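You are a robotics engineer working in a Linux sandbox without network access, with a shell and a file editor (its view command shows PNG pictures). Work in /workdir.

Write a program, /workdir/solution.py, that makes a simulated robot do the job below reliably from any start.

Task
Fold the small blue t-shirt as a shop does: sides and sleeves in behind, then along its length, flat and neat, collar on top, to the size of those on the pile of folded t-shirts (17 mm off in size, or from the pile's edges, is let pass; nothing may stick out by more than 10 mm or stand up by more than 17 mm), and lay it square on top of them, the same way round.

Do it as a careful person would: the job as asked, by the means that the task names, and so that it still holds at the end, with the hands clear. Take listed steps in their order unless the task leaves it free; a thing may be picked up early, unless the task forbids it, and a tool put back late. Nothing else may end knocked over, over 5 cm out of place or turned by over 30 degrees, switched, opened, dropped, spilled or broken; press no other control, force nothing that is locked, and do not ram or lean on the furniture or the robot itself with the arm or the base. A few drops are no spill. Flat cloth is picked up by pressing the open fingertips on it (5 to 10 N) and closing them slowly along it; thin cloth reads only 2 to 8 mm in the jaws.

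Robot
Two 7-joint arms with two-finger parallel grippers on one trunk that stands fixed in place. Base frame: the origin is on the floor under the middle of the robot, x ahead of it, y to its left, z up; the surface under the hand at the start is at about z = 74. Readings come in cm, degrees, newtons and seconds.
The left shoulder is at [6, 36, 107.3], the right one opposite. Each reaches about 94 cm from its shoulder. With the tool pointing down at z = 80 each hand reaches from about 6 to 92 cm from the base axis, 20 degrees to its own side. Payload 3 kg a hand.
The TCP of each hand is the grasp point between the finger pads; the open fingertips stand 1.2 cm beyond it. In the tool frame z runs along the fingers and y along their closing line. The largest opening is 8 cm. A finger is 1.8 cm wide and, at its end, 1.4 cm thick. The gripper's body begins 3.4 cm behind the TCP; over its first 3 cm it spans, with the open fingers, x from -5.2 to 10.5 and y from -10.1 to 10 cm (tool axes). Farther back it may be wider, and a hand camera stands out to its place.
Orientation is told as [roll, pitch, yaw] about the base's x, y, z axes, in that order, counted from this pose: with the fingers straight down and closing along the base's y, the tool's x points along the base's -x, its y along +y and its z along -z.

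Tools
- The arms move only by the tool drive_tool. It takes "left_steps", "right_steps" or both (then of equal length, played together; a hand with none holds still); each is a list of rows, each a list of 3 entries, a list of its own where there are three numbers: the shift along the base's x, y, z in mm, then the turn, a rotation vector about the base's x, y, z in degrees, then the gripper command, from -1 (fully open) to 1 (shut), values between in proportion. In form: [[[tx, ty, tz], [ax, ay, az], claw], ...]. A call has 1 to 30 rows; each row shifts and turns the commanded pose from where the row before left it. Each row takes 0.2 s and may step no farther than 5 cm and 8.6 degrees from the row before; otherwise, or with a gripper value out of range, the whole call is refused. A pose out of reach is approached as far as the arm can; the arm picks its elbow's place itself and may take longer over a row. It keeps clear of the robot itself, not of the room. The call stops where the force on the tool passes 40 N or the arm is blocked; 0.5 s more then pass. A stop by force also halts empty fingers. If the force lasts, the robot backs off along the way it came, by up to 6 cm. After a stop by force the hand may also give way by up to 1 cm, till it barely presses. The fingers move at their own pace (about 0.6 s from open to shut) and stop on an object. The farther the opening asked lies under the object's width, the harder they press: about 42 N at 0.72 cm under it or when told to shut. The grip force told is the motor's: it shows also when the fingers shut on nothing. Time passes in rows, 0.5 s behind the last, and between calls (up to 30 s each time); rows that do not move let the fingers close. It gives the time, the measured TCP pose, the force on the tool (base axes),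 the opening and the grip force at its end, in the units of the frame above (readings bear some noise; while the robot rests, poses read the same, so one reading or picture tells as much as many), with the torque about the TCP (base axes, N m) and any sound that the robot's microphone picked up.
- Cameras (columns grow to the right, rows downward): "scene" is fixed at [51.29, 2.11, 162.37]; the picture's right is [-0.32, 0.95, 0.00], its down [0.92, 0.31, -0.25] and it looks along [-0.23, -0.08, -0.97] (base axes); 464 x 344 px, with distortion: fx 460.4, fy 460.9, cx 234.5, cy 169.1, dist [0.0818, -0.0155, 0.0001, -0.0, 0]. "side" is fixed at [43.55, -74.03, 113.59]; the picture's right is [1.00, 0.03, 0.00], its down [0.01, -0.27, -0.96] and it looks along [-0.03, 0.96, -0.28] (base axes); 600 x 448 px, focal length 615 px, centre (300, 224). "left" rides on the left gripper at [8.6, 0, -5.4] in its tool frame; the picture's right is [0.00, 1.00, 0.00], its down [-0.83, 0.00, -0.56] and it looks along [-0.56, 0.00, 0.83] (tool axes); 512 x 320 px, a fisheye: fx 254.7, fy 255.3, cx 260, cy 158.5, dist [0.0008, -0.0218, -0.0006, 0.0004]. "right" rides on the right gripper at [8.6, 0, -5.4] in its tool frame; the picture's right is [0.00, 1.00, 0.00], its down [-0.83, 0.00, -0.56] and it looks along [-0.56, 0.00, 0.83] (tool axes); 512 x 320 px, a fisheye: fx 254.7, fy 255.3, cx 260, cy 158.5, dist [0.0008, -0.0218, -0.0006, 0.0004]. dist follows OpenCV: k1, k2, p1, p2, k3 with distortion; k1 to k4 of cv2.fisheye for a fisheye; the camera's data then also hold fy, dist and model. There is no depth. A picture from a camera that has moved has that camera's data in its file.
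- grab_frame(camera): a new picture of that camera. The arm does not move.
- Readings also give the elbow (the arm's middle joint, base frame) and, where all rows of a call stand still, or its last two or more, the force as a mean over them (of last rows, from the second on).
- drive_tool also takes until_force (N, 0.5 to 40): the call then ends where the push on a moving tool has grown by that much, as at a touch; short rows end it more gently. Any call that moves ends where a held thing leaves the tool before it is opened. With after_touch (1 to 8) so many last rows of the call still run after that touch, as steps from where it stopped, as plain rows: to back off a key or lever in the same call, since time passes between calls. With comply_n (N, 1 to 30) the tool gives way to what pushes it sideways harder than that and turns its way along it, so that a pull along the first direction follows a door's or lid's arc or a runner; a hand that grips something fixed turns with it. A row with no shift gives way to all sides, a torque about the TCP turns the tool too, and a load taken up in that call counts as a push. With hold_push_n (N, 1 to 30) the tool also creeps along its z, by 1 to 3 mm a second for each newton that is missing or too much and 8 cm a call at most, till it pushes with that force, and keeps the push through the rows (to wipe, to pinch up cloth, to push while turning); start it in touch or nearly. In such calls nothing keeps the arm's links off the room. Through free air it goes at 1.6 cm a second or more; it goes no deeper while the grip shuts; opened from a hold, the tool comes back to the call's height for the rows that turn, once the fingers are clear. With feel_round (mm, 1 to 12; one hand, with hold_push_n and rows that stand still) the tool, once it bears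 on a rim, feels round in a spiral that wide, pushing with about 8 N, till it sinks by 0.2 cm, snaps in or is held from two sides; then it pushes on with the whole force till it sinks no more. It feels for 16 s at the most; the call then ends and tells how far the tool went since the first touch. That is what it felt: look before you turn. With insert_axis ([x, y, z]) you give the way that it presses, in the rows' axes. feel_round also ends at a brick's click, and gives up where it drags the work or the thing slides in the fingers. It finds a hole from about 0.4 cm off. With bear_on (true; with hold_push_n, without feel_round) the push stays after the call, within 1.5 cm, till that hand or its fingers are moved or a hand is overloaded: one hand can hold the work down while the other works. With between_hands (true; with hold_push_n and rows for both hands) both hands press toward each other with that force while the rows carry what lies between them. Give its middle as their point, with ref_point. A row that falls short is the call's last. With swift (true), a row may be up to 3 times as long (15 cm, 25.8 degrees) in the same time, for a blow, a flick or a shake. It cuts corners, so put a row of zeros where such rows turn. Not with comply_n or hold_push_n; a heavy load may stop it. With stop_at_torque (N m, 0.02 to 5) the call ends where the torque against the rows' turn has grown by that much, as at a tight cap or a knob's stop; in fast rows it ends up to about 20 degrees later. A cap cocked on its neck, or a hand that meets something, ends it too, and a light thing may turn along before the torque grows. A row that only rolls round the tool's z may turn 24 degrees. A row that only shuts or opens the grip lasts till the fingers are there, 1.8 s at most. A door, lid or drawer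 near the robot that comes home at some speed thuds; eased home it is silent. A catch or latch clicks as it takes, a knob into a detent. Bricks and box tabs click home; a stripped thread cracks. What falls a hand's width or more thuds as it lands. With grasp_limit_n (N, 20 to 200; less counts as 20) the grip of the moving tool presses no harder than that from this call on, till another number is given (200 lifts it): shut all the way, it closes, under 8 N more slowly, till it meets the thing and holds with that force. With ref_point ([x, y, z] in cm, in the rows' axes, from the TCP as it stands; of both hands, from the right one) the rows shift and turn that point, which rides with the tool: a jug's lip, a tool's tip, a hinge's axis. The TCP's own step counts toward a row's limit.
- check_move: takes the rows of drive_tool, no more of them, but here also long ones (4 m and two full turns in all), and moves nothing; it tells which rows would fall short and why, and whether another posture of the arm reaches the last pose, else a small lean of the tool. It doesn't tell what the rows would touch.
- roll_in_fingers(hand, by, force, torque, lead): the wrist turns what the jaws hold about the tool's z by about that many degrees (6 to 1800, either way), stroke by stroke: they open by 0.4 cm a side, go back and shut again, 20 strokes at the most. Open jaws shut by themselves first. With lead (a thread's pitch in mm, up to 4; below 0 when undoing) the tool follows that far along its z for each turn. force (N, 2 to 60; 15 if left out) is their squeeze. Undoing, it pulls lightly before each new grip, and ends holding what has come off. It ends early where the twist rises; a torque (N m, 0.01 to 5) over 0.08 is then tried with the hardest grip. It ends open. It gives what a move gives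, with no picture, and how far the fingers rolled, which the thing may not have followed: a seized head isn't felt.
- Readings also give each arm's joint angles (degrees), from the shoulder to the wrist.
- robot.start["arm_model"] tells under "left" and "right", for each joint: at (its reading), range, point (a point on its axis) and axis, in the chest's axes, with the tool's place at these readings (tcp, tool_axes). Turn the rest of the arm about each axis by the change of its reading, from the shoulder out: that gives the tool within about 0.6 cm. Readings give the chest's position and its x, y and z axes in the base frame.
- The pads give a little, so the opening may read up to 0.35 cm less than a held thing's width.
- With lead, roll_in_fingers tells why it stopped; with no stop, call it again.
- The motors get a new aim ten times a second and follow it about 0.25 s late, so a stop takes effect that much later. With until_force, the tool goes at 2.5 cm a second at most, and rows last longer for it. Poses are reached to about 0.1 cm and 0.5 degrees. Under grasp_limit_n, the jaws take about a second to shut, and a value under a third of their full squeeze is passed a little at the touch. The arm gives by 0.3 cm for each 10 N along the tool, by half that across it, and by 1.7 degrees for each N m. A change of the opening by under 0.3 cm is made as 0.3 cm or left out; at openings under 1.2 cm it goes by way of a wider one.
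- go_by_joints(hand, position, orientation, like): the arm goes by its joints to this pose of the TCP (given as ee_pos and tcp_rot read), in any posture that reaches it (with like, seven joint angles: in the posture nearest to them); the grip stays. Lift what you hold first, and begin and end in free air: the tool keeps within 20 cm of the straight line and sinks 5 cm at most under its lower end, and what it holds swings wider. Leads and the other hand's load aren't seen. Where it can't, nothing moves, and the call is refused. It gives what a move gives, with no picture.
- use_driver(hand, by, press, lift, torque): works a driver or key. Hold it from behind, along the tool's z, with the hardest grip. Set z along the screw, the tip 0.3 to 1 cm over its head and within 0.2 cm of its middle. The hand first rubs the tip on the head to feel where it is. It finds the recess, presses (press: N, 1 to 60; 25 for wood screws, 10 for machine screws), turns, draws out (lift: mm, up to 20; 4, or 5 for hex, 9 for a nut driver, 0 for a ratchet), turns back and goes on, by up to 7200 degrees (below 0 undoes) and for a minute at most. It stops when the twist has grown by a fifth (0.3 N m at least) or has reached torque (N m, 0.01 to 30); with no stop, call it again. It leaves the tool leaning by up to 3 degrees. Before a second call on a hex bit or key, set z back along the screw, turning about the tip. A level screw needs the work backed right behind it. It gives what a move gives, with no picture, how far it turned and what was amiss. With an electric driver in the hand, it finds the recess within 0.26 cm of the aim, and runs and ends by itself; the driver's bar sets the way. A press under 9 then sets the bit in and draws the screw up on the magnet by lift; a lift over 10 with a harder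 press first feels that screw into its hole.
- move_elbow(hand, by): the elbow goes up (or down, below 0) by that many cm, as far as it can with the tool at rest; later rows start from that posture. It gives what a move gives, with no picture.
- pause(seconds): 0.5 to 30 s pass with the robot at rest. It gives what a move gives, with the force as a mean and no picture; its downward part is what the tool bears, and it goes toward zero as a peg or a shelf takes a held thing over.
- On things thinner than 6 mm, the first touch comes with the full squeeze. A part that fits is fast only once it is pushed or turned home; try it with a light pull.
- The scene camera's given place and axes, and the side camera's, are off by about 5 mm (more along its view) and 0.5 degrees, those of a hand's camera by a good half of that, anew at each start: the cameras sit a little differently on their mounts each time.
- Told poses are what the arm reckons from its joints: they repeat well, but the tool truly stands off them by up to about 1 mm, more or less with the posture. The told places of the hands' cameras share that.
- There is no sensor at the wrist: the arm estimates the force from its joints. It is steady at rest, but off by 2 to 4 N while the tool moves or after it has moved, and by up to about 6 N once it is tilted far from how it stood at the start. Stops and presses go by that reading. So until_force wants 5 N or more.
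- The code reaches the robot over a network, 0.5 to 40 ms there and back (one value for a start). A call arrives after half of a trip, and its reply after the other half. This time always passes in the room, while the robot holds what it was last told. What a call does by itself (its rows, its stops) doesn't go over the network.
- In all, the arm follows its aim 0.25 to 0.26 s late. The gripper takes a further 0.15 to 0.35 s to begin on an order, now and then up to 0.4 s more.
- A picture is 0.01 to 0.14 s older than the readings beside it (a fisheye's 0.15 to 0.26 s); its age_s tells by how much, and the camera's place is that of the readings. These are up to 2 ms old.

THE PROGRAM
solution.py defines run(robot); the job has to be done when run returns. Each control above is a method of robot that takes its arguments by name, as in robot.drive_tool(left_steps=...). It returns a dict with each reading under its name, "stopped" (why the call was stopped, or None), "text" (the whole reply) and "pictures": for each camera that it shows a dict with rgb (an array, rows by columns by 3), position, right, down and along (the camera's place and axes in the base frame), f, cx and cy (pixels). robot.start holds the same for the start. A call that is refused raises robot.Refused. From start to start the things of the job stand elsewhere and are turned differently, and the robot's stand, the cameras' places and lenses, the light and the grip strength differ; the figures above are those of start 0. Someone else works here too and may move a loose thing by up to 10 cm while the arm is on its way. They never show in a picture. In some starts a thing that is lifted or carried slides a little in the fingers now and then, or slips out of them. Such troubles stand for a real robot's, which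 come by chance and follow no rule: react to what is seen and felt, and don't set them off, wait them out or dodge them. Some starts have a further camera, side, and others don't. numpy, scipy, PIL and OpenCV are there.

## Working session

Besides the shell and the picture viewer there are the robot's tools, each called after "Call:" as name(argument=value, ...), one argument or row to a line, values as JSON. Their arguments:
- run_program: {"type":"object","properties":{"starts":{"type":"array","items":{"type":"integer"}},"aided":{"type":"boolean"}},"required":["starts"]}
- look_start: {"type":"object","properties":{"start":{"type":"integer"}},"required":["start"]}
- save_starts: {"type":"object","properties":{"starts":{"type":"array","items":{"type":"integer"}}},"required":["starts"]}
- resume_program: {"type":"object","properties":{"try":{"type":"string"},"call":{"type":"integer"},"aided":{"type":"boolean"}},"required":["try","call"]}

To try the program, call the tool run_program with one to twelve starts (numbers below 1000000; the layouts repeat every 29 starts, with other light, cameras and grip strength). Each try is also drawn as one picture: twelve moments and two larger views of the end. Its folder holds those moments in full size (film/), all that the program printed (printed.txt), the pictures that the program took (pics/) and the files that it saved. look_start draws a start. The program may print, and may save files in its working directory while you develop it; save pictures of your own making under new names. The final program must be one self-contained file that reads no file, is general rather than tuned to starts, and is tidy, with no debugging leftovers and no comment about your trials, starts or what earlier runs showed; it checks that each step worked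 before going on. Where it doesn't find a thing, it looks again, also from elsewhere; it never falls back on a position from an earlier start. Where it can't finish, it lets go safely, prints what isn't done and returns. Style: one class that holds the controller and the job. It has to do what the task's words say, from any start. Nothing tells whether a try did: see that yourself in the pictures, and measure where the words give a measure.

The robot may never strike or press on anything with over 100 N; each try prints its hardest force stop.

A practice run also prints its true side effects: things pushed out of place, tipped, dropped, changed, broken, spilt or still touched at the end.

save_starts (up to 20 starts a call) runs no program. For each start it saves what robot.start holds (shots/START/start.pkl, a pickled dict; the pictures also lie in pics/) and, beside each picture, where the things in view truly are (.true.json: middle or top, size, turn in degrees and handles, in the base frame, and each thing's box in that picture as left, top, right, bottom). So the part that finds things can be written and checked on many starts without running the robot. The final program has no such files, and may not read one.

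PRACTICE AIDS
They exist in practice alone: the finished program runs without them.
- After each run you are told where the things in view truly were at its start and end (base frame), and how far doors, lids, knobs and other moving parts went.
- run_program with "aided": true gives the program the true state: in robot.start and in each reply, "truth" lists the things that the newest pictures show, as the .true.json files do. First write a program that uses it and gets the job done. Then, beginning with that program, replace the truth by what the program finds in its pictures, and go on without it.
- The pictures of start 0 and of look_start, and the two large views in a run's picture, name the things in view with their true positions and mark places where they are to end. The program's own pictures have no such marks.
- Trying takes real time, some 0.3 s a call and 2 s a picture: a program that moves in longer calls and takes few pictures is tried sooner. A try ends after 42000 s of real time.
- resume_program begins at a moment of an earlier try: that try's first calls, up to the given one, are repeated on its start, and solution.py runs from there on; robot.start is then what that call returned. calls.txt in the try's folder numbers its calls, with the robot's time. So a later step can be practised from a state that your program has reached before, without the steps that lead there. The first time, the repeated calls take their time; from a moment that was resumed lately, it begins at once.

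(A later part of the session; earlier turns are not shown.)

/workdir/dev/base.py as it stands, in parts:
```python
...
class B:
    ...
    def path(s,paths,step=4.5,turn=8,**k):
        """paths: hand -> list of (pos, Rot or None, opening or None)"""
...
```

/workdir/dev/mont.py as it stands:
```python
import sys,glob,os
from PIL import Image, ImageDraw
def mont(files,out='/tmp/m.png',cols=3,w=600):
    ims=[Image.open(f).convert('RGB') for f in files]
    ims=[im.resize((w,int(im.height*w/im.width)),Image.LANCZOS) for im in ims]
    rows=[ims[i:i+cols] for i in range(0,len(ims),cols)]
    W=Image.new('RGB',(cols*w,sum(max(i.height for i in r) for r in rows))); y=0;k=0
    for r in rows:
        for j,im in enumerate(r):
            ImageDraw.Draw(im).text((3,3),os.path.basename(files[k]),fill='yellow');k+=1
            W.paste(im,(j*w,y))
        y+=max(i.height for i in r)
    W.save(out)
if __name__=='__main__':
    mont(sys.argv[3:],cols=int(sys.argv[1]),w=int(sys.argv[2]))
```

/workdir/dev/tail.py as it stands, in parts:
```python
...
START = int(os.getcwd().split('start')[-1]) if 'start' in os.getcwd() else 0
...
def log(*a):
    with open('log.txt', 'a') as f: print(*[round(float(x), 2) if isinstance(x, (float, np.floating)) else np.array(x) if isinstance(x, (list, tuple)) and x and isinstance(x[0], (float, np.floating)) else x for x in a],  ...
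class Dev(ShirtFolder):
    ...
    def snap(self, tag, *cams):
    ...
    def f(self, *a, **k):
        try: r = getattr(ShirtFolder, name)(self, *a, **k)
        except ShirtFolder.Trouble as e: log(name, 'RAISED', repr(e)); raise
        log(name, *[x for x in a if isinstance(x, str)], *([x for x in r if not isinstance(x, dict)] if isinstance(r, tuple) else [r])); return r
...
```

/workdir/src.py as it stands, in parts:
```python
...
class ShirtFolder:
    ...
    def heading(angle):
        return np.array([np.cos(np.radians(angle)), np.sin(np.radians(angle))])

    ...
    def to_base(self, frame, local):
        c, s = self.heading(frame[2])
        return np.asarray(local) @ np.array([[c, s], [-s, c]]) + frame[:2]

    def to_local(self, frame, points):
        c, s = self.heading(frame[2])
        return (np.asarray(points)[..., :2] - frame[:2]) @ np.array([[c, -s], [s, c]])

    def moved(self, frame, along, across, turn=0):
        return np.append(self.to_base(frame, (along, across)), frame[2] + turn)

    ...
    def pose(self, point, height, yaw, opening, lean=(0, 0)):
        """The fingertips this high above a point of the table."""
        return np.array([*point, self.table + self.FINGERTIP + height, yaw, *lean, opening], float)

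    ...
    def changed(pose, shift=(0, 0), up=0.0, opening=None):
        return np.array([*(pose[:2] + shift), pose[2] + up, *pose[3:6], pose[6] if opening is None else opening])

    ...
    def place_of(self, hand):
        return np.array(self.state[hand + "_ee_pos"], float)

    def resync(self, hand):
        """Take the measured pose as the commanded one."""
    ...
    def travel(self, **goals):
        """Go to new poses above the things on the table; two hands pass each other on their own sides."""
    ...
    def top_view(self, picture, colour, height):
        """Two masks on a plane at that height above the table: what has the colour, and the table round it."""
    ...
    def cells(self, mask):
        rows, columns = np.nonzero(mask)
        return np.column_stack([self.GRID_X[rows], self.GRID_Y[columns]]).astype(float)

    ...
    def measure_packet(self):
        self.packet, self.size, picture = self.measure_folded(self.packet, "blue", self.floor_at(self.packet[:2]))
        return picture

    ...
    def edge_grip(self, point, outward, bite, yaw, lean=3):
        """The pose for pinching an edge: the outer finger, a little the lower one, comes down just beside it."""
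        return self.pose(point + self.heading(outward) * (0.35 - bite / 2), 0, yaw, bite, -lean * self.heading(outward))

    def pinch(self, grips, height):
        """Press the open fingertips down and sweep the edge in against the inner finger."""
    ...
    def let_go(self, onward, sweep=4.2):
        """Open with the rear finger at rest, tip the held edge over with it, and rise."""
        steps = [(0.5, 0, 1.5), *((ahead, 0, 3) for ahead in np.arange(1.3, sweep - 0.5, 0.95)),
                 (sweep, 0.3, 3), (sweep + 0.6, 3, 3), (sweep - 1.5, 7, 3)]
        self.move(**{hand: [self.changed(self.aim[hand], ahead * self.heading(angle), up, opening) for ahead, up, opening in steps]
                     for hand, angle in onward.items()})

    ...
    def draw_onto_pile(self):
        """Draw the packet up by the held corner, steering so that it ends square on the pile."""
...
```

```bash
cd /workdir && cat dev/par.py | head -30; cat dev/x5.py | head -50; for s in 114 123 119 129 140; do echo == $s; tail -n 22 runs/018_start$s/calls.txt | tr '\n' ';'; echo; grep -n "^corner" -A9 runs/018_start$s/log.txt | grep "t=" | cut -c1-100; done; nproc
```

```text
PARAMS=dict(PULL_HEIGHT=10)
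def go(s):
    s.table, s.rise, s.length, s.width = 74.0, 4.2, 22.9, 18.95
    s.pile = np.array([51.52, -38.56, 34.76]); s.packet = np.array([60.06, -6.62, 34.45]); s.size = (22.72, 20.12); s.bare[:] = True
    s.aim['right'][3] = s.state['right_tcp_rot'][2]; s.resync('right')
    true = s.pile.copy(); s.pile[:2] += 0.9 * s.heading(s.pile[2] + 225)
    s.drag = lambda path: s.move(right=path)
    s.draw_onto_pile(); s.pile = true
    def profile(tag):
        yaw = s.pile[2] - 90
        p = s.pose(s.to_base(s.pile, (-2, 17)), 5, yaw, 8.0, 28 * s.heading(yaw))
        s.move(right=[s.changed(p, up=12), p]); s.snap(tag, 'right')
        for t in s.truth or []:
            if 'blue t' in t['name']: log(tag, t)
        s.move(right=[s.changed(p, up=8)])
    profile('prof')
    for h, along in ((0.9, -9.6), (0.5, -9.6)):
        path = []
        for across in (-3.6, -1.2, 1.2, 3.6):
            over = s.pose(s.to_base(s.packet, (along, across)), s.rise + h, s.packet[2], 8.0)
            if not path: s.travel(right=s.changed(over, up=4)); path = [0]
            s.move(right=[s.changed(over, up=up) for up in (3, 1, 0.3, 0, 0)])
            s.move(right=[s.changed(over, up=3)])
        s.measure_packet(s.rise)
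    profile('prof')
== 114
70 116.4 s grab_frame;71 122.1 s drive_tool;72 128.8 s drive_tool;73 130.9 s drive_tool;74 132.6 s drive_tool;75 132.7 s grab_frame;76 134.5 s drive_tool;77 139.9 s drive_tool;78 141.8 s drive_tool;79 141.8 s grab_frame;80 144.4 s drive_tool;81 144.4 s grab_frame;82 146.8 s drive_tool;83 146.9 s grab_frame;84 149.0 s drive_tool;85 151.3 s drive_tool;86 155.4 s drive_tool;87 157.2 s drive_tool;88 159.5 s drive_tool;89 159.5 s grab_frame;90 159.6 s grab_frame;91 159.7 s grab_frame;
198-  t=149.0  |r [76.32, -21.35, 76.02] err[-0.01  0.04  0.29] F[0.2, -1.7, 4.9] o4.00 g0
200-  t=151.3  |r [77.9, -19.92, 76.08] err[-0.    0.07  0.35] F[0.4, -0.2, 6.3] o0.46 g39
203-  t=155.4  |r [53.11, -42.4, 80.78] err[-0.07  0.05  0.15] F[0.9, -0.9, 1.0] o0.46 g39
205-  t=157.2  |r [51.98, -43.32, 87.79] err[-0.08  0.12  0.16] F[0.7, -0.4, 1.2] o2.97 g0
== 123
71 116.5 s grab_frame;72 122.9 s drive_tool;73 129.5 s drive_tool;74 131.8 s drive_tool;75 133.6 s drive_tool;76 133.6 s grab_frame;77 135.4 s drive_tool;78 141.3 s drive_tool;79 143.2 s drive_tool;80 143.3 s grab_frame;81 145.6 s drive_tool;82 145.7 s grab_frame;83 148.0 s drive_tool;84 148.1 s grab_frame;85 150.2 s drive_tool;86 156.6 s drive_tool;87 160.8 s drive_tool;88 162.6 s drive_tool;89 164.9 s drive_tool;90 164.9 s grab_frame;91 165.0 s grab_frame;92 165.1 s grab_frame;
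198-  t=150.2  |r [78.58, -34.95, 75.93] err[-0.1  -0.01  0.2 ] F[-0.5, 0.3, 5.4] o4.03 g0
200-  t=156.6  |r [80.19, -33.6, 76.06] err[-0.04 -0.08  0.33] F[-2.4, -1.6, 8.1] o0.68 g12
203-  t=160.8  |r [48.18, -36.87, 80.64] err[-0.06 -0.09  0.01] F[2.2, 0.1, 3.3] o0.65 g11
205-  t=162.6  |r [46.65, -37.0, 87.55] err[-0.11 -0.02 -0.08] F[2.0, 1.0, 0.3] o2.96 g0
== 119
71 110.2 s grab_frame;72 116.3 s drive_tool;73 122.8 s drive_tool;74 124.9 s drive_tool;75 126.7 s drive_tool;76 126.7 s grab_frame;77 128.5 s drive_tool;78 134.4 s drive_tool;79 136.1 s drive_tool;80 136.1 s grab_frame;81 138.9 s drive_tool;82 138.9 s grab_frame;83 141.4 s drive_tool;84 141.4 s grab_frame;85 143.7 s drive_tool;86 145.4 s drive_tool;87 149.6 s drive_tool;88 151.4 s drive_tool;89 154.2 s drive_tool;90 154.2 s grab_frame;91 154.3 s grab_frame;92 154.3 s grab_frame;
200-  t=143.7  |r [62.08, -26.38, 76.03] err[-0.17  0.11  0.3 ] F[-0.6, 0.0, 8.5] o4.03 g0
202-  t=145.4  |r [64.07, -25.82, 76.04] err[-0.21  0.15  0.31] F[-3.9, -2.7, 9.0] o0.49 g27
205-  t=149.6  |r [32.64, -34.16, 80.99] err[-0.21  0.1   0.09] F[0.1, 2.6, 2.5] o0.49 g26
207-  t=151.4  |r [31.1, -34.51, 87.99] err[-0.3   0.13  0.09] F[0.3, 1.3, 2.5] o2.96 g0
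== 129
76 122.0 s grab_frame;77 127.2 s drive_tool;78 133.8 s drive_tool;79 134.5 s drive_tool;80 136.2 s drive_tool;81 136.3 s grab_frame;82 138.1 s drive_tool;83 142.1 s drive_tool;84 143.8 s drive_tool;85 143.9 s grab_frame;86 146.4 s drive_tool;87 146.5 s grab_frame;88 149.2 s drive_tool;89 149.3 s grab_frame;90 151.5 s drive_tool;91 153.2 s drive_tool;92 157.8 s drive_tool;93 159.8 s drive_tool;94 162.5 s drive_tool;95 162.5 s grab_frame;96 162.7 s grab_frame;97 162.7 s grab_frame;
210-  t=151.5  |r [52.42, -15.67, 75.92] err[-0.09 -0.17  0.19] F[-2.1, 0.6, 5.1] o4.27 g0
212-  t=153.2  |r [53.16, -13.7, 75.97] err[-0.07 -0.17  0.24] F[-2.5, 0.4, 7.3] o0.62 g22
215-  t=157.8  |r [32.1, -38.5, 80.85] err[-0.06 -0.14  0.03] F[1.2, 2.1, 0.7] o0.55 g36
217-  t=159.8  |r [31.03, -39.72, 87.83] err[-0.17 -0.21  0.01] F[0.9, 1.8, -1.6] o3.05 g0
== 140
67 101.5 s grab_frame;68 106.4 s drive_tool;69 112.9 s drive_tool;70 113.8 s drive_tool;71 115.7 s drive_tool;72 115.8 s grab_frame;73 117.8 s drive_tool;74 122.3 s drive_tool;75 124.0 s drive_tool;76 124.1 s grab_frame;77 126.8 s drive_tool;78 126.9 s grab_frame;79 129.3 s drive_tool;80 129.3 s grab_frame;81 131.5 s drive_tool;82 134.2 s drive_tool;83 138.4 s drive_tool;84 140.2 s drive_tool;85 142.5 s drive_tool;86 142.5 s grab_frame;87 142.7 s grab_frame;88 142.7 s grab_frame;
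191-  t=131.5  |r [57.45, -19.51, 75.98] err[ 0.22 -0.02  0.22] F[0.2, 1.5, 1.9] o3.98 g0
193-  t=134.2  |r [58.11, -17.51, 76.01] err[ 0.21 -0.01  0.25] F[1.1, 2.6, 3.4] o0.53 g32
196-  t=138.4  |r [47.93, -49.72, 80.7] err[ 0.12 -0.04  0.09] F[0.5, 4.6, -0.8] o0.53 g32
198-  t=140.2  |r [47.47, -51.12, 87.72] err[ 0.11 -0.01  0.11] F[0.8, 0.9, -1.0] o3.02 g0
2
```

```bash
cd /workdir && cat > dev/rbase.py <<'EOF'

import re
def nums(l): return np.array([float(x) for x in re.findall(r'-?\d+\.?\d*', l)])
def ang(v): return np.degrees(np.arctan2(v[1], v[0]))
class Res(Dev):
    def camera_offset(self, hand): return 0.0
    def load(self, run, upto='corner', held=True):
        feels = []; reds = []
        for l in open(f'/workdir/runs/{run}_start{START}/log.txt'):
            if l.startswith('feel'): feels.append(nums(l)[0])
            if l.startswith('measure_folded red'): reds.append(nums(l))
            if l.startswith('measure_folded blue'): B = nums(l)
            if 'Tred' in l: v = nums(l); self.true = np.array([v[0], v[1], v[3]])
            if upto and l.startswith(upto): break
        self.table = feels[1] - 0.27; self.rise = feels[0] + 0.5 - self.table
        self.length, self.width = reds[1][3:5] + 1.2; self.pile = reds[-1][:3]; self.packet = B[:3]; self.size = B[3:5]
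        self.bare[:] = True; self.front = 25; self.folded = {'left', 'right'}
        for h in self.HANDS: self.aim[h][3] = self.state[h + '_tcp_rot'][2]; self.resync(h)
        if held: self.aim['right'][6] = 0
        p0 = pickle.load(open(f'/workdir/runs/{run}_start{START}/03look_right.pkl', 'rb')); import json, glob
        log('load', self.table, self.rise, self.length, self.width, self.pile, self.packet, self.size, self.aim['right'])
    def tell(self, tag, *cams):
        self.snap(tag, *(cams or ('right',)))
        loc = lambda p: self.to_local(self.true, np.array(p))
        for t in self.truth or []:
            if 'blue t' in t['name']:
                c = np.array(t['corners']); q = np.column_stack([loc(c), c[:, 2] - 74]); a = q[np.argsort(q[:, 0])]; q = np.vstack([a[:2][np.argsort(a[:2, 1])], a[2:][np.argsort(a[2:, 1])]])
                log('T', tag, 'grip', loc(self.place_of('right')), 'com', loc(t['centre']), 'neck', loc(t['neck']), 'q', q.round(1).ravel(), 'heads', np.array([ang(q[2] - q[0]), ang(q[3] - q[1]), ang(q[1] - q[0]) - 90]).round(1), 'top', t['top_z'] - 74)
            if 'red t' in t['name'] and np.abs(loc(t['centre'])).max() > 0.15: log('RED', loc(t['centre']), t['yaw'] + 90 - self.true[2])
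def run(robot):
    d = Res(robot)
    try: go(d)
    except Exception as e: log('EXC', traceback.format_exc(limit=-4)); print('EXC', repr(e)[:150])
EOF
cat > dev/x7.py <<'EOF'
def go(s):
    s.load('018')
    move = s.move
    def stepped(**p):
        if 'right' in p and len(p['right']) > 12:
            for i in range(0, len(p['right']), 2):
                move(right=p['right'][i:i + 2]); s.tell('d%d' % i, 'right', 'side')
        else: move(**p)
    s.move = stepped
    s.draw_onto_pile(); s.measure_packet(); s.tell('end')
EOF
cat src.py dev/tail.py dev/rbase.py dev/x7.py > solution.py; ls runs/018_start{114,123,119,129,140}/*end_side.png
```

```text
runs/018_start114/19end_side.png
runs/018_start119/19end_side.png
runs/018_start123/19end_side.png
runs/018_start129/20end_side.png
runs/018_start140/18end_side.png
```

Call:
resume_program(
  try="018_start114",
  call=85,
  aided=true,
)

```text
start 114: the program ran to its end; ended at 165 s after 31 calls; force stops 0; side effects: none; picture: runs/020_start114/film.png
truly, at the start (base frame, cm): small blue t-shirt middle [59.1, 15.5, 74.2], its own corners (two of the hem, then the upper outer ends) [[36.9, -2.4, 74.2], [35.1, 30.9, 74.2], [69.2, 41.3, 74.3], [71.9, -9.1, 74.3]], the middle of its top edge [79.4, 16.6, 74.2], 100% lying open; folded red t-shirt middle [61.4, -34.7, 77.1], turned -88.0 degrees; folded yellow t-shirt middle [61.3, -34.2, 75.0], turned -90.0 degrees
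truly, at the end (base frame, cm): small blue t-shirt middle [60.5, -33.6, 79.3], its own corners (two of the hem, then the upper outer ends) [[66.9, -30.6, 79.4], [67.8, -34.3, 79.1], [65.0, -30.8, 78.7], [65.0, -35.6, 79.7]], the middle of its top edge [72.1, -32.4, 78.3], 30% lying open; folded red t-shirt middle [61.4, -34.7, 77.1], turned -88.0 degrees; folded yellow t-shirt middle [61.3, -34.2, 75.0], turned -90.0 degrees
```

Call:
resume_program(
  try="018_start123",
  call=86,
  aided=true,
)

```text
start 123: the program ran to its end; ended at 171 s after 31 calls; force stops 0; side effects: none; picture: runs/021_start123/film.png
truly, at the start (base frame, cm): small blue t-shirt middle [60.2, 17.3, 74.2], its own corners (two of the hem, then the upper outer ends) [[40.9, -3.7, 74.2], [34.1, 28.9, 74.2], [66.3, 44.4, 74.3], [76.6, -5.1, 74.3]], the middle of its top edge [80.1, 21.4, 74.2], 100% lying open; folded red t-shirt middle [59.4, -35.4, 77.1], turned -121.0 degrees; folded yellow t-shirt middle [59.2, -34.6, 75.0], turned -124.0 degrees
truly, at the end (base frame, cm): small blue t-shirt middle [59.0, -36.8, 79.3], its own corners (two of the hem, then the upper outer ends) [[66.8, -38.5, 79.6], [63.6, -42.4, 78.8], [65.5, -38.0, 78.6], [61.0, -43.0, 79.8]], the middle of its top edge [67.5, -44.5, 77.3], 30% lying open; folded red t-shirt middle [59.1, -35.4, 77.1], turned -123.0 degrees; folded yellow t-shirt middle [59.2, -34.6, 75.0], turned -124.0 degrees
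```

```bash
cd /workdir; for d in 020_start114 021_start123; do grep -E "^(T |RED|load|measure|EXC)" runs/$d/log.txt | cut -c1-260; ls runs/$d | tr '\n' ' '; echo; done
```

```text
load 73.98 4.15 23.06 19.12 [ 60.9  -34.81   3.59] [ 85.69 -12.86   1.66] [22.68 19.56] [ 77.88 -19.93  76.06 -48.39   2.67   1.97   0.  ]
T d0 grip [16.43 13.77] com [24.34 20.76] neck [36.37 21.54] q [17.4 12.   2.1 14.3 30.2  0.5 36.  12.1  1.2 35.5 30.6  0.8] heads [0.5 1.  9.9] top 5.1
T d2 grip [14.44 11.98] com [17.77 15.99] neck [28.9 16.7] q [15.8  9.   9.2  7.2 24.4  3.9 29.1  7.4  1.  27.2 25.9  0.7] heads [-6.7  4.3 29.4] top 13.9
T d4 grip [10.61  8.57] com [12.92 11.86] neck [23.75 12.58] q [12.4  4.6  7.   2.6 20.3  5.  24.   3.2  0.7 22.  21.6  0.7] heads [-6.9  3.9 31.8] top 15.1
T d6 grip [6.66 5.17] com [10.34  9.64] neck [21.39 10.76] q [ 8.3  2.3 10.1 -0.7 16.8  4.5 21.5  1.2  0.9 19.2 20.1  0.6] heads [-5.   9.4 31.8] top 15.1
T d8 grip [2.7  1.82] com [7.87 7.53] neck [18.32  8.77] q [ 3.8 -0.  11.9 -3.9 12.8  3.8 17.7 -0.8  0.7 16.5 18.3  0.7] heads [-3.2 15.1 30.7] top 15.1
T d10 grip [-1.29 -1.59] com [4.68 5.14] neck [14.21  5.71] q [-0.5 -3.3 13.4 -6.  11.8  5.5 14.6 -3.6  2.1 13.4 15.2  0.2] heads [-1.2 10.  19.9] top 15.1
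T d12 grip [-4.62 -4.28] com [2.12 3.53] neck [12.58  4.86] q [-3.8 -6.  10.7 -9.  10.2  4.  13.5 -5.1  3.3 11.6 13.9  1.9] heads [ 3.  10.1 17.9] top 12.5
T d14 grip [-7.25 -6.31] com [0.28 2.29] neck [12.04  3.88] q [ -6.4  -8.    6.7 -10.8  10.1   4.4  12.5  -6.3   4.2   9.9  13.3   3.7] heads [ 5.   8.8 13.6] top 8.4
T d16 grip [-8.52 -7.31] com [-0.75  1.33] neck [11.1   2.71] q [ -7.7  -9.    4.8 -11.8   9.3   4.9  11.3  -7.6   4.5   9.   12.3   5.3] heads [ 4.3  8.1 12.5] top 7.5
measure_folded blue [ 61.19 -34.21   7.14] [22.8  20.26]
T end grip [-2.67 -0.08] com [-0.86  1.13] neck [10.77  1.93] q [ -9.9  -9.2   5.3 -11.8   9.3   4.8  10.8  -8.6   4.5   9.2  11.8   5.4] heads [1.6 6.7 5.7] top 7.5
00d0_right.pkl 00d0_right.png 00d0_side.pkl 00d0_side.png 01d2_right.pkl 01d2_right.png 01d2_side.pkl 01d2_side.png 02d4_right.pkl 02d4_right.png 02d4_side.pkl 02d4_side.png 03d6_right.pkl 03d6_right.png 03d6_side.pkl 03d6_side.png 04d8_right.pkl 04d8_right.png 04d8_side.pkl 04d8_side.png 05d10_right.pkl 05d10_right.png 05d10_side.pkl 05d10_side.png 06d12_right.pkl 06d12_right.png 06d12_side.pkl 06d12_side.png 07d14_right.pkl 07d14_right.png 07d14_side.pkl 07d14_side.png 08d16_right.pkl 08d16_right.png 08d16_side.pkl 08d16_side.png 09look_right.pkl 09look_right.png 10end_right.pkl 10end_right.png calls.txt film film.png log.txt pics printed.txt solution.py 
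load 73.98 4.15 23.11 19.18 [ 59.01 -35.2  -30.27] [ 88.28 -26.62   2.37] [23.34 18.87] [ 80.18 -33.6   76.06 -47.59   2.56   1.8    0.  ]
T d0 grip [16.41 11.75] com [19.43 21.83] neck [29.43 28.88] q [17.  10.3  2.3  5.6 23.5  0.9 34.  20.9  1.2 23.4 36.1  1.2] heads [31.9 35.2 40.9] top 5.0
T d2 grip [14.74  9.7 ] com [16.68 14.57] neck [26.81 19.84] q [16.3  7.5  9.5  3.1 16.8  3.3 30.7 11.8  1.2 21.2 27.4  1.1] heads [16.8 30.5 54.7] top 13.8
T d4 grip [11.35  5.97] com [13.51  9.75] neck [24.17 13.36] q [12.6  3.5 10.8  0.4 14.   4.4 26.9  4.4  1.  19.5 21.7  1.1] heads [ 3.5 21.8 49.1] top 15.1
T d6 grip [7.61 2.54] com [11.43  7.57] neck [22.32  9.45] q [ 8.2  0.6 11.5 -1.2 12.3  3.8 23.2 -0.   1.  19.5 18.7  1. ] heads [-2.6 17.1 39. ] top 15.0
T d8 grip [ 3.65 -0.6 ] com [9.24 5.2 ] neck [19.77  5.35] q [ 3.7 -2.1 12.3 -2.6 10.5  3.5 18.2 -4.9  0.5 18.6 15.5  0.3] heads [-11.   13.3  26.5] top 15.0
T d10 grip [-0.67 -3.41] com [6.45 2.47] neck [15.69  1.84] q [-0.6 -4.8 12.2 -4.4  9.7  4.5 15.2 -7.3  1.8 16.5 11.6  0.6] heads [-8.9  5.3 14.7] top 15.0
RED [-0.26 -0.15] -2.0
T d12 grip [-4.47 -5.24] com [3.84 0.79] neck [12.38 -0.03] q [-4.8 -6.2  9.9 -6.3 10.1  4.6 13.5 -9.2  3.  14.9  9.6  2.7] heads [-9.4 -1.3  5.2] top 11.8
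RED [-0.26 -0.15] -2.0
T d14 grip [-7.42 -6.51] com [ 1.87 -0.39] neck [12.06 -1.62] q [ -8.   -7.3   6.2  -7.5   9.8   4.8  11.6 -10.8   3.5  13.7   8.2   4.3] heads [-9.9 -4.3 -1.4] top 8.2
RED [-0.26 -0.15] -2.0
T d16 grip [-8.87 -7.  ] com [ 0.93 -0.96] neck [12.01 -2.7 ] q [ -9.3  -7.8   4.3  -8.2   9.4   5.   10.5 -11.8   3.9  13.1   7.1   5.2] heads [-11.4  -6.2  -3.6] top 7.2
RED [-0.26 -0.15] -2.0
measure_folded blue [ 58.63 -36.9  -38.81] [21.75 19.32]
T end grip [-2.67 -0.04] com [ 0.38 -1.41] neck [11.63 -3.63] q [-11.3  -8.4   4.8  -8.9   8.9   5.    9.5 -12.5   3.8  12.2   6.6   4.6] heads [-11.1  -6.   -7.7] top 7.3
RED [-0.26 -0.15] -2.0
00d0_right.pkl 00d0_right.png 00d0_side.pkl 00d0_side.png 01d2_right.pkl 01d2_right.png 01d2_side.pkl 01d2_side.png 02d4_right.pkl 02d4_right.png 02d4_side.pkl 02d4_side.png 03d6_right.pkl 03d6_right.png 03d6_side.pkl 03d6_side.png 04d8_right.pkl 04d8_right.png 04d8_side.pkl 04d8_side.png 05d10_right.pkl 05d10_right.png 05d10_side.pkl 05d10_side.png 06d12_right.pkl 06d12_right.png 06d12_side.pkl 06d12_side.png 07d14_right.pkl 07d14_right.png 07d14_side.pkl 07d14_side.png 08d16_right.pkl 08d16_right.png 08d16_side.pkl 08d16_side.png 09look_right.pkl 09look_right.png 10end_right.pkl 10end_right.png calls.txt film film.png log.txt pics printed.txt solution.py 
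```

```bash
cd /workdir; rm -f /tmp/m.png; python3 dev/mont.py 3 512 runs/020_start114/0{1,2,3,4,5,6,7,8}*_right.png runs/020_start114/10end_right.png
```

```text
(no output)
```

View /tmp/m.png

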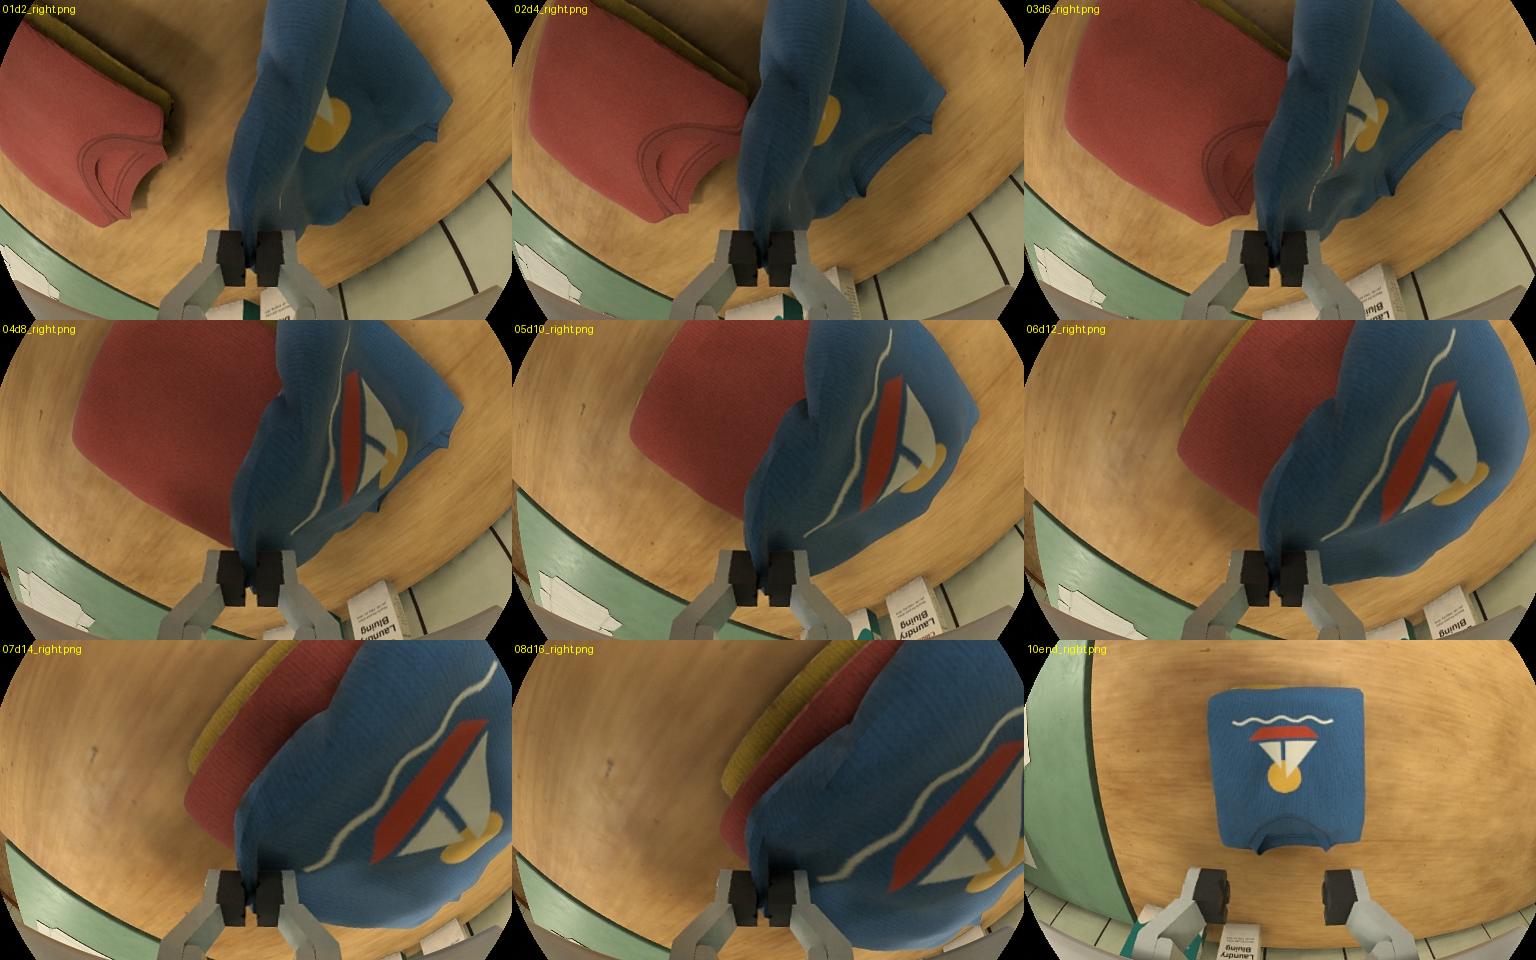

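```bash
cd /workdir && cat > dev/rear.py <<'EOF'
import sys,glob,re; sys.path[:0]=['/workdir']
import src,pickle,numpy as np
np.set_printoptions(precision=1,suppress=True,linewidth=220,floatmode='fixed')
def nums(l): return np.array([float(x) for x in re.findall(r'-?\d+\.?\d*',l)])
class R: pass
r=R(); r.start=pickle.load(open('shots/0/start.pkl','rb')); f=src.ShirtFolder(r)
for d,true in (('020_start114',(61.4,-34.7,2)),('021_start123',(59.4,-35.4,-31))):
    T=[l for l in open(f'runs/{d}/log.txt') if l.startswith('T d')]
    track=np.array(true)+(0,0,40.); tl=lambda p:f.to_local(np.array([0,0,40.]),np.array(p))
    for l,fn in zip(T,sorted(glob.glob(f'runs/{d}/*d*_right.pkl'))):
        v=nums(l)[1:]; g=tl(v[:2]); p=pickle.load(open(fn,'rb'))
        c=f.to_local(track,f.cells(f.top_view(p,'blue',0.7)[0]))-g
        c=c[(np.abs(c[:,1])<c[:,0])&(c[:,0]<36)]; rr=np.linalg.norm(c,axis=1); m=np.percentile(rr,99.7)
        print(l.split()[1],'grip',g,'com',tl(v[2:4]),'neck',tl(v[4:6]),'corner',tl(v[15:17]),'| rmax %.1f'%m,*[c[rr>m-k].mean(0)+g for k in (1,3,5,7)])
EOF
python3 dev/rear.py
```

```text
d0 grip [21.4 -0.0] com [32.0  0.3] neck [41.7 -6.9] corner [46.9  0.6] | rmax 21.3 [ 37.9 -12.2] [38.1 -8.1] [38.2 -4.4] [37.4 -1.9]
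d2 grip [18.8 -0.1] com [23.9  0.8] neck [32.9 -5.8] corner [37.5  2.4] | rmax 17.4 [35.5  1.1] [34.1  1.1] [32.2  0.3] [31.2  0.6]
d4 grip [13.6 -0.3] com [17.5  0.8] neck [26.3 -5.6] corner [30.7  2.4] | rmax 16.0 [28.9  1.4] [27.6  1.2] [25.7  0.3] [24.8  0.5]
d6 grip [ 8.4 -0.3] com [14.1  0.7] neck [23.3 -5.5] corner [27.6  3.1] | rmax 18.3 [25.9  2.1] [24.7  1.9] [22.8  0.7] [21.7  0.9]
d8 grip [ 3.2 -0.3] com [10.9  0.7] neck [19.7 -5.1] corner [24.4  3.4] | rmax 20.3 [22.7  2.8] [21.5  2.4] [20.1  2.2] [18.9  3.0]
d10 grip [-2.0 -0.4] com [6.9 0.9] neck [14.6 -4.8] corner [20.0  3.0] | rmax 21.0 [18.3  2.6] [18.1  2.3] [14.2  3.9] [12.4  5.6]
d12 grip [-6.3 -0.3] com [3.9 1.3] neck [12.8 -4.4] corner [17.8  3.2] | rmax 25.1 [17.8 -5.4] [15.9 -3.8] [14.5 -3.0] [13.3 -2.1]
d14 grip [-9.6 -0.2] com [1.7 1.6] neck [11.7 -4.8] corner [16.1  3.8] | rmax 29.7 [18.4 -8.8] [ 16.2 -10.8] [ 14.7 -10.5] [13.7 -9.6]
d16 grip [-11.2  -0.1] com [0.3 1.5] neck [10.2 -5.1] corner [14.8  3.6] | rmax 29.1 [  9.6 -20.0] [  9.0 -19.1] [  8.3 -18.3] [  7.6 -17.6]
d0 grip [20.1 -1.5] com [28.9  4.2] neck [41.1  3.2] corner [41.1 12.6] | rmax 21.5 [40.0 -0.0] [38.6  1.8] [37.2  3.3] [36.2  3.8]
d2 grip [17.5 -2.0] com [22.1  0.4] neck [33.3 -2.0] corner [33.9  7.4] | rmax 18.5 [33.5  6.0] [32.3  3.0] [31.2  0.6] [30.6  0.4]
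d4 grip [12.5 -2.7] com [16.6 -1.2] neck [27.1 -5.3] corner [28.9  4.1] | rmax 17.4 [28.5  2.6] [27.1  0.4] [25.6 -1.5] [24.9 -1.2]
d6 grip [ 7.5 -2.9] com [13.6 -1.5] neck [23.2 -7.1] corner [27.0  1.8] | rmax 19.8 [26.3  0.9] [25.2  0.4] [23.4 -1.3] [22.0 -1.8]
d8 grip [ 2.4 -2.8] com [10.4 -2.0] neck [18.6 -8.6] corner [24.2 -0.1] | rmax 21.2 [23.0 -0.6] [21.7 -1.1] [20.6 -1.2] [18.8 -1.9]
d10 grip [-2.7 -2.2] com [ 6.5 -2.3] neck [13.2 -8.7] corner [20.1 -1.7] | rmax 21.3 [17.7  1.9] [16.2  1.9] [14.7  2.5] [13.7  2.9]
d12 grip [-6.8 -1.1] com [ 3.4 -1.9] neck [ 9.5 -8.0] corner [17.6 -2.2] | rmax 28.3 [20.9 -3.1] [19.5 -3.8] [17.5 -5.2] [16.0 -5.3]
d14 grip [-9.9 -0.2] com [ 1.2 -1.5] neck [ 8.2 -9.0] corner [15.8 -2.5] | rmax 32.0 [ 19.6 -11.7] [ 18.8 -10.4] [18.0 -9.1] [17.1 -7.9]
d16 grip [-11.3   0.3] com [ 0.1 -1.3] neck [ 7.5 -9.8] corner [14.6 -3.0] | rmax 33.1 [ 18.6 -13.2] [ 17.6 -12.2] [ 16.6 -11.2] [ 15.8 -10.1]
```

```bash
cd /workdir && cat > dev/x8.py <<'EOF'
def tail_of(s, track, grip):
    points = s.to_local(track, s.cells(s.top_view(s.snap('d', 'right')[0], 'blue', 0.7)[0])) - grip
    points = points[(np.abs(points[:, 1]) < points[:, 0]) & (points[:, 0] < 27)]
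    radius = np.linalg.norm(points, axis=1)
    return points[radius > np.percentile(radius, 99.7) - 1.5].mean(axis=0) + grip
def draw(s):
    held = s.to_local(s.packet, s.aim['right'])
    track = s.moved(s.pile, *(held - 0.2), 40)
    begin, aside = s.to_local(track, s.aim['right']); turn = s.packet[2] - s.pile[2]
    axle = aside + 18 * np.sin(np.radians(turn)); bias = 0; togo = begin
    def at(togo, aside):
        height = min(2 + 3.3 * (begin - togo), s.rise + s.PULL_HEIGHT, s.rise + 1.3 + s.PULL_SLOPE * togo)
        return s.pose(s.to_base(track, (togo, aside)), height, s.pile[2] - 50 + turn * np.clip((togo - 12) / (begin - 12), 0, 1), 0)
    for stop in (24.5, 19.5, 14.5, 7):
        fade = np.exp((4 - togo) / 10)
        steer = np.clip(-bias - axle * fade / (1 - fade), -4.5, 4.5)
        way = np.linspace(togo, stop, 6); lat = np.interp(way, (togo - 3, togo), (steer, aside)); path = []
        for a, b, l in zip(way, way[1:], lat[1:]):
            axle += (l + bias - axle) * (a - b) / 10; path.append(at(b, l))
        s.move(right=([at(togo, aside)] if togo == begin else []) + path); togo, aside = stop, steer
        if stop > 10:
            tail = tail_of(s, track, (togo, aside)); seen = 0.72 * (tail[1] + TARGET) + 0.28 * aside
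            bias += 1.3 * (seen - axle); log('steer', stop, steer, 'tail', tail, 'pred', axle, 'seen', seen, 'bias', bias); axle = seen
        s.tell('d%d' % stop)
    s.move(right=[at(t, aside * np.clip((t - 1) / 6, 0, 1)) for t in (5.5, 4, 2.5, 1, 0)])
    s.packet = s.pile.copy(); s.let_go({'right': s.pile[2] + 220}, 3.0)
TARGET = 0.3
def go(s):
    s.load('018'); draw(s); s.measure_packet(); s.tell('end')
EOF
cat src.py dev/tail.py dev/rbase.py dev/x8.py > solution.py
```

```text
(no output)
```

Call:
resume_program(
  try="018_start123",
  call=86,
  aided=true,
)

```text
start 123: the program ran to its end; ended at 170 s after 16 calls; force stops 0; side effects: none; picture: runs/022_start123/film.png
truly, at the start (base frame, cm): small blue t-shirt middle [60.2, 17.3, 74.2], its own corners (two of the hem, then the upper outer ends) [[40.9, -3.7, 74.2], [34.1, 28.9, 74.2], [66.3, 44.4, 74.3], [76.6, -5.1, 74.3]], the middle of its top edge [80.1, 21.4, 74.2], 100% lying open; folded red t-shirt middle [59.4, -35.4, 77.1], turned -121.0 degrees; folded yellow t-shirt middle [59.2, -34.6, 75.0], turned -124.0 degrees
truly, at the end (base frame, cm): small blue t-shirt middle [58.9, -35.4, 79.3], its own corners (two of the hem, then the upper outer ends) [[66.8, -36.1, 79.6], [64.2, -40.2, 78.8], [65.6, -35.5, 78.7], [61.3, -41.1, 79.8]], the middle of its top edge [68.5, -42.5, 78.3], 31% lying open; folded red t-shirt middle [59.3, -35.5, 77.1], turned -122.0 degrees; folded yellow t-shirt middle [59.2, -34.6, 75.0], turned -124.0 degrees
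```

Call:
resume_program(
  try="018_start114",
  call=85,
  aided=true,
)

```text
start 114: the program ran to its end; ended at 164 s after 16 calls; force stops 0; side effects: none; picture: runs/023_start114/film.png
truly, at the start (base frame, cm): small blue t-shirt middle [59.1, 15.5, 74.2], its own corners (two of the hem, then the upper outer ends) [[36.9, -2.4, 74.2], [35.1, 30.9, 74.2], [69.2, 41.3, 74.3], [71.9, -9.1, 74.3]], the middle of its top edge [79.4, 16.6, 74.2], 100% lying open; folded red t-shirt middle [61.4, -34.7, 77.1], turned -88.0 degrees; folded yellow t-shirt middle [61.3, -34.2, 75.0], turned -90.0 degrees
truly, at the end (base frame, cm): small blue t-shirt middle [60.8, -34.0, 79.3], its own corners (two of the hem, then the upper outer ends) [[67.1, -31.5, 79.2], [68.0, -35.1, 79.0], [65.5, -31.4, 78.7], [65.1, -36.3, 79.8]], the middle of its top edge [72.5, -33.2, 78.3], 31% lying open; folded red t-shirt middle [61.4, -34.7, 77.1], turned -88.0 degrees; folded yellow t-shirt middle [61.3, -34.2, 75.0], turned -90.0 degrees
```

```bash
cd /workdir; for d in runs/022_* runs/023_*; do echo $d; grep -E "^(T |RED|steer|measure|EXC)" $d/log.txt | cut -c1-260; done
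```

```text
runs/022_start123
steer 24.5 -0.48 tail [41.09  3.41] pred 2.92 seen 2.54 bias -0.5
T d24 grip [9.88 8.67] com [12.65 12.73] neck [23.73 15.66] q [11.1  6.1 10.8  0.  18.   4.4 26.1  7.5  1.8 19.7 24.2  1.1] heads [ 5.3 17.5 43.1] top 15.0
steer 19.5 0.12 tail [37.69  2.39] pred 1.3 seen 1.97 bias 0.37
T d19 grip [5.66 5.83] com [ 9.79 10.31] neck [20.88 11.85] q [ 6.3  3.8 11.5 -2.5 16.2  3.9 21.9  3.1  1.7 18.  21.1  1. ] heads [-2.3 13.3 35.1] top 15.0
steer 14.5 -0.9 tail [34.71  1.81] pred 1.02 seen 1.27 bias 0.7
T d14 grip [2.56 1.75] com [7.85 7.52] neck [18.24  8.86] q [ 2.6  0.3 12.2 -4.5 12.   3.2 18.2 -0.4  1.1 16.  18.7  0.3] heads [-2.5 18.1 31.4] top 15.0
T d7 grip [-2.84 -3.43] com [3.86 2.9 ] neck [11.88  2.94] q [-2.8 -4.8 11.9 -7.5  9.8  4.8 14.1 -6.   2.9 13.7 12.5  1.6] heads [-3.9  7.3 17.9] top 14.8
measure_folded blue [ 59.2  -35.87 -32.29] [23.   19.63]
T end grip [-2.7  -0.05] com [-0.43 -0.26] neck [11.46 -1.4 ] q [-11.2  -8.5   4.8 -10.8   8.9   5.1  10.1 -10.6   4.8  11.    8.6   5.9] heads [-5.7 -0.9 -1.3] top 7.3
runs/023_start114
steer 24.5 0.08 tail [40.85  0.62] pred -0.52 seen 0.68 bias 1.56
T d24 grip [9.66 9.  ] com [12.65 12.77] neck [23.47 13.19] q [11.   5.8 10.3  2.4 21.4  5.2 23.5  3.9  0.9 22.  22.3  0.7] heads [-8.8  2.7 28.7] top 15.1
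steer 19.5 -1.66 tail [36.98  0.9 ] pred 0.48 seen 0.4 bias 1.45
T d19 grip [7.12 4.37] com [10.63  9.23] neck [21.49 10.86] q [ 8.9  1.7 10.1 -0.6 16.3  5.1 22.2  1.3  0.9 19.  19.9  0.7] heads [-1.6 10.4 33. ] top 15.1
steer 14.5 -1.56 tail [34.08  0.73] pred 0.19 seen 0.3 bias 1.61
T d14 grip [3.3  1.11] com [8.35 7.01] neck [18.8   8.25] q [ 4.1 -0.5 13.4 -2.2 14.   5.1 18.5 -1.3  0.8 17.  17.8  0.7] heads [-3.2 11.3 23.4] top 15.1
T d7 grip [-2.16 -4.06] com [3.71 3.17] neck [11.65  4.  ] q [-1.4 -5.7 13.  -7.6  9.5  5.3 13.9 -5.8  2.4 12.8 13.3  1.3] heads [-0.5 10.6 22.2] top 14.8
measure_folded blue [ 61.52 -34.64   4.63] [22.87 20.16]
T end grip [-2.79 -0.05] com [-0.58  0.72] neck [11.15  1.11] q [ -9.9  -9.2   5.4 -11.2   9.4   4.8  10.8  -9.3   4.5   9.9  11.    5.5] heads [-0.3  4.3  3.9] top 7.5
```

```bash
cd /workdir; cat > dev/x9.py <<'EOF'
def tug(s, height=0.25, bite=3.4):
    x, y = s.to_local(s.pile, s.packet); turn = s.packet[2] - s.pile[2] + 1
    off = y + 10 * np.radians(turn); side = -np.sign(off); log('off', off)
    outward = s.packet[2] + 90 * side
    grip = s.edge_grip(s.to_base(s.packet, (3, side * s.size[1] / 2)), outward, bite, s.packet[2])
    s.travel(right=s.changed(grip, up=s.rise + 8))
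    s.pinch({'right': grip}, s.rise + height); s.tell('pinched', 'right', 'side')
    a = s.aim['right']; way = abs(off) / 1.25 * s.heading(outward)
    s.move(right=[s.changed(a, way * k, up) for k, up in ((0.1, 0.8), (0.4, 1.5), (0.7, 1.5), (1, 1.0), (1, 0.8))]); s.tell('pulled', 'right', 'side')
    s.let_go({'right': outward}, 3.0)
    s.measure_packet(); s.tell('end', 'right', 'side')
def go(s):
    s.load('018'); s.draw_onto_pile(); s.measure_packet(); s.tell('drawn', 'right', 'side'); tug(s)
EOF
cat src.py dev/tail.py dev/rbase.py dev/x9.py > solution.py
```

```text
(no output)
```

Call:
resume_program(
  try="018_start114",
  call=85,
  aided=true,
)

```text
start 114: the program ran to its end; ended at 172 s after 19 calls; force stops 0; side effects: none; picture: runs/024_start114/film.png
truly, at the start (base frame, cm): small blue t-shirt middle [59.1, 15.5, 74.2], its own corners (two of the hem, then the upper outer ends) [[36.9, -2.4, 74.2], [35.1, 30.9, 74.2], [69.2, 41.3, 74.3], [71.9, -9.1, 74.3]], the middle of its top edge [79.4, 16.6, 74.2], 100% lying open; folded red t-shirt middle [61.4, -34.7, 77.1], turned -88.0 degrees; folded yellow t-shirt middle [61.3, -34.2, 75.0], turned -90.0 degrees
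truly, at the end (base frame, cm): small blue t-shirt middle [60.6, -33.6, 79.3], its own corners (two of the hem, then the upper outer ends) [[66.9, -30.6, 79.4], [67.8, -34.0, 79.0], [65.0, -30.6, 78.7], [65.1, -35.5, 79.8]], the middle of its top edge [72.2, -32.7, 78.3], 30% lying open; folded red t-shirt middle [61.4, -34.6, 77.1], turned -88.0 degrees; folded yellow t-shirt middle [61.3, -34.2, 75.0], turned -90.0 degrees
```

Call:
resume_program(
  try="018_start123",
  call=86,
  aided=true,
)

```text
start 123: the program ran to its end; ended at 179 s after 20 calls; force stops 0; side effects: none; picture: runs/025_start123/film.png
truly, at the start (base frame, cm): small blue t-shirt middle [60.2, 17.3, 74.2], its own corners (two of the hem, then the upper outer ends) [[40.9, -3.7, 74.2], [34.1, 28.9, 74.2], [66.3, 44.4, 74.3], [76.6, -5.1, 74.3]], the middle of its top edge [80.1, 21.4, 74.2], 100% lying open; folded red t-shirt middle [59.4, -35.4, 77.1], turned -121.0 degrees; folded yellow t-shirt middle [59.2, -34.6, 75.0], turned -124.0 degrees
truly, at the end (base frame, cm): small blue t-shirt middle [60.1, -35.7, 79.3], its own corners (two of the hem, then the upper outer ends) [[68.2, -36.6, 79.1], [64.1, -41.4, 78.8], [65.9, -37.1, 78.6], [63.1, -41.4, 79.6]], the middle of its top edge [69.4, -42.2, 77.2], 30% lying open; folded red t-shirt middle [59.4, -35.4, 77.1], turned -121.0 degrees; folded yellow t-shirt middle [59.2, -34.6, 75.0], turned -124.0 degrees
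```

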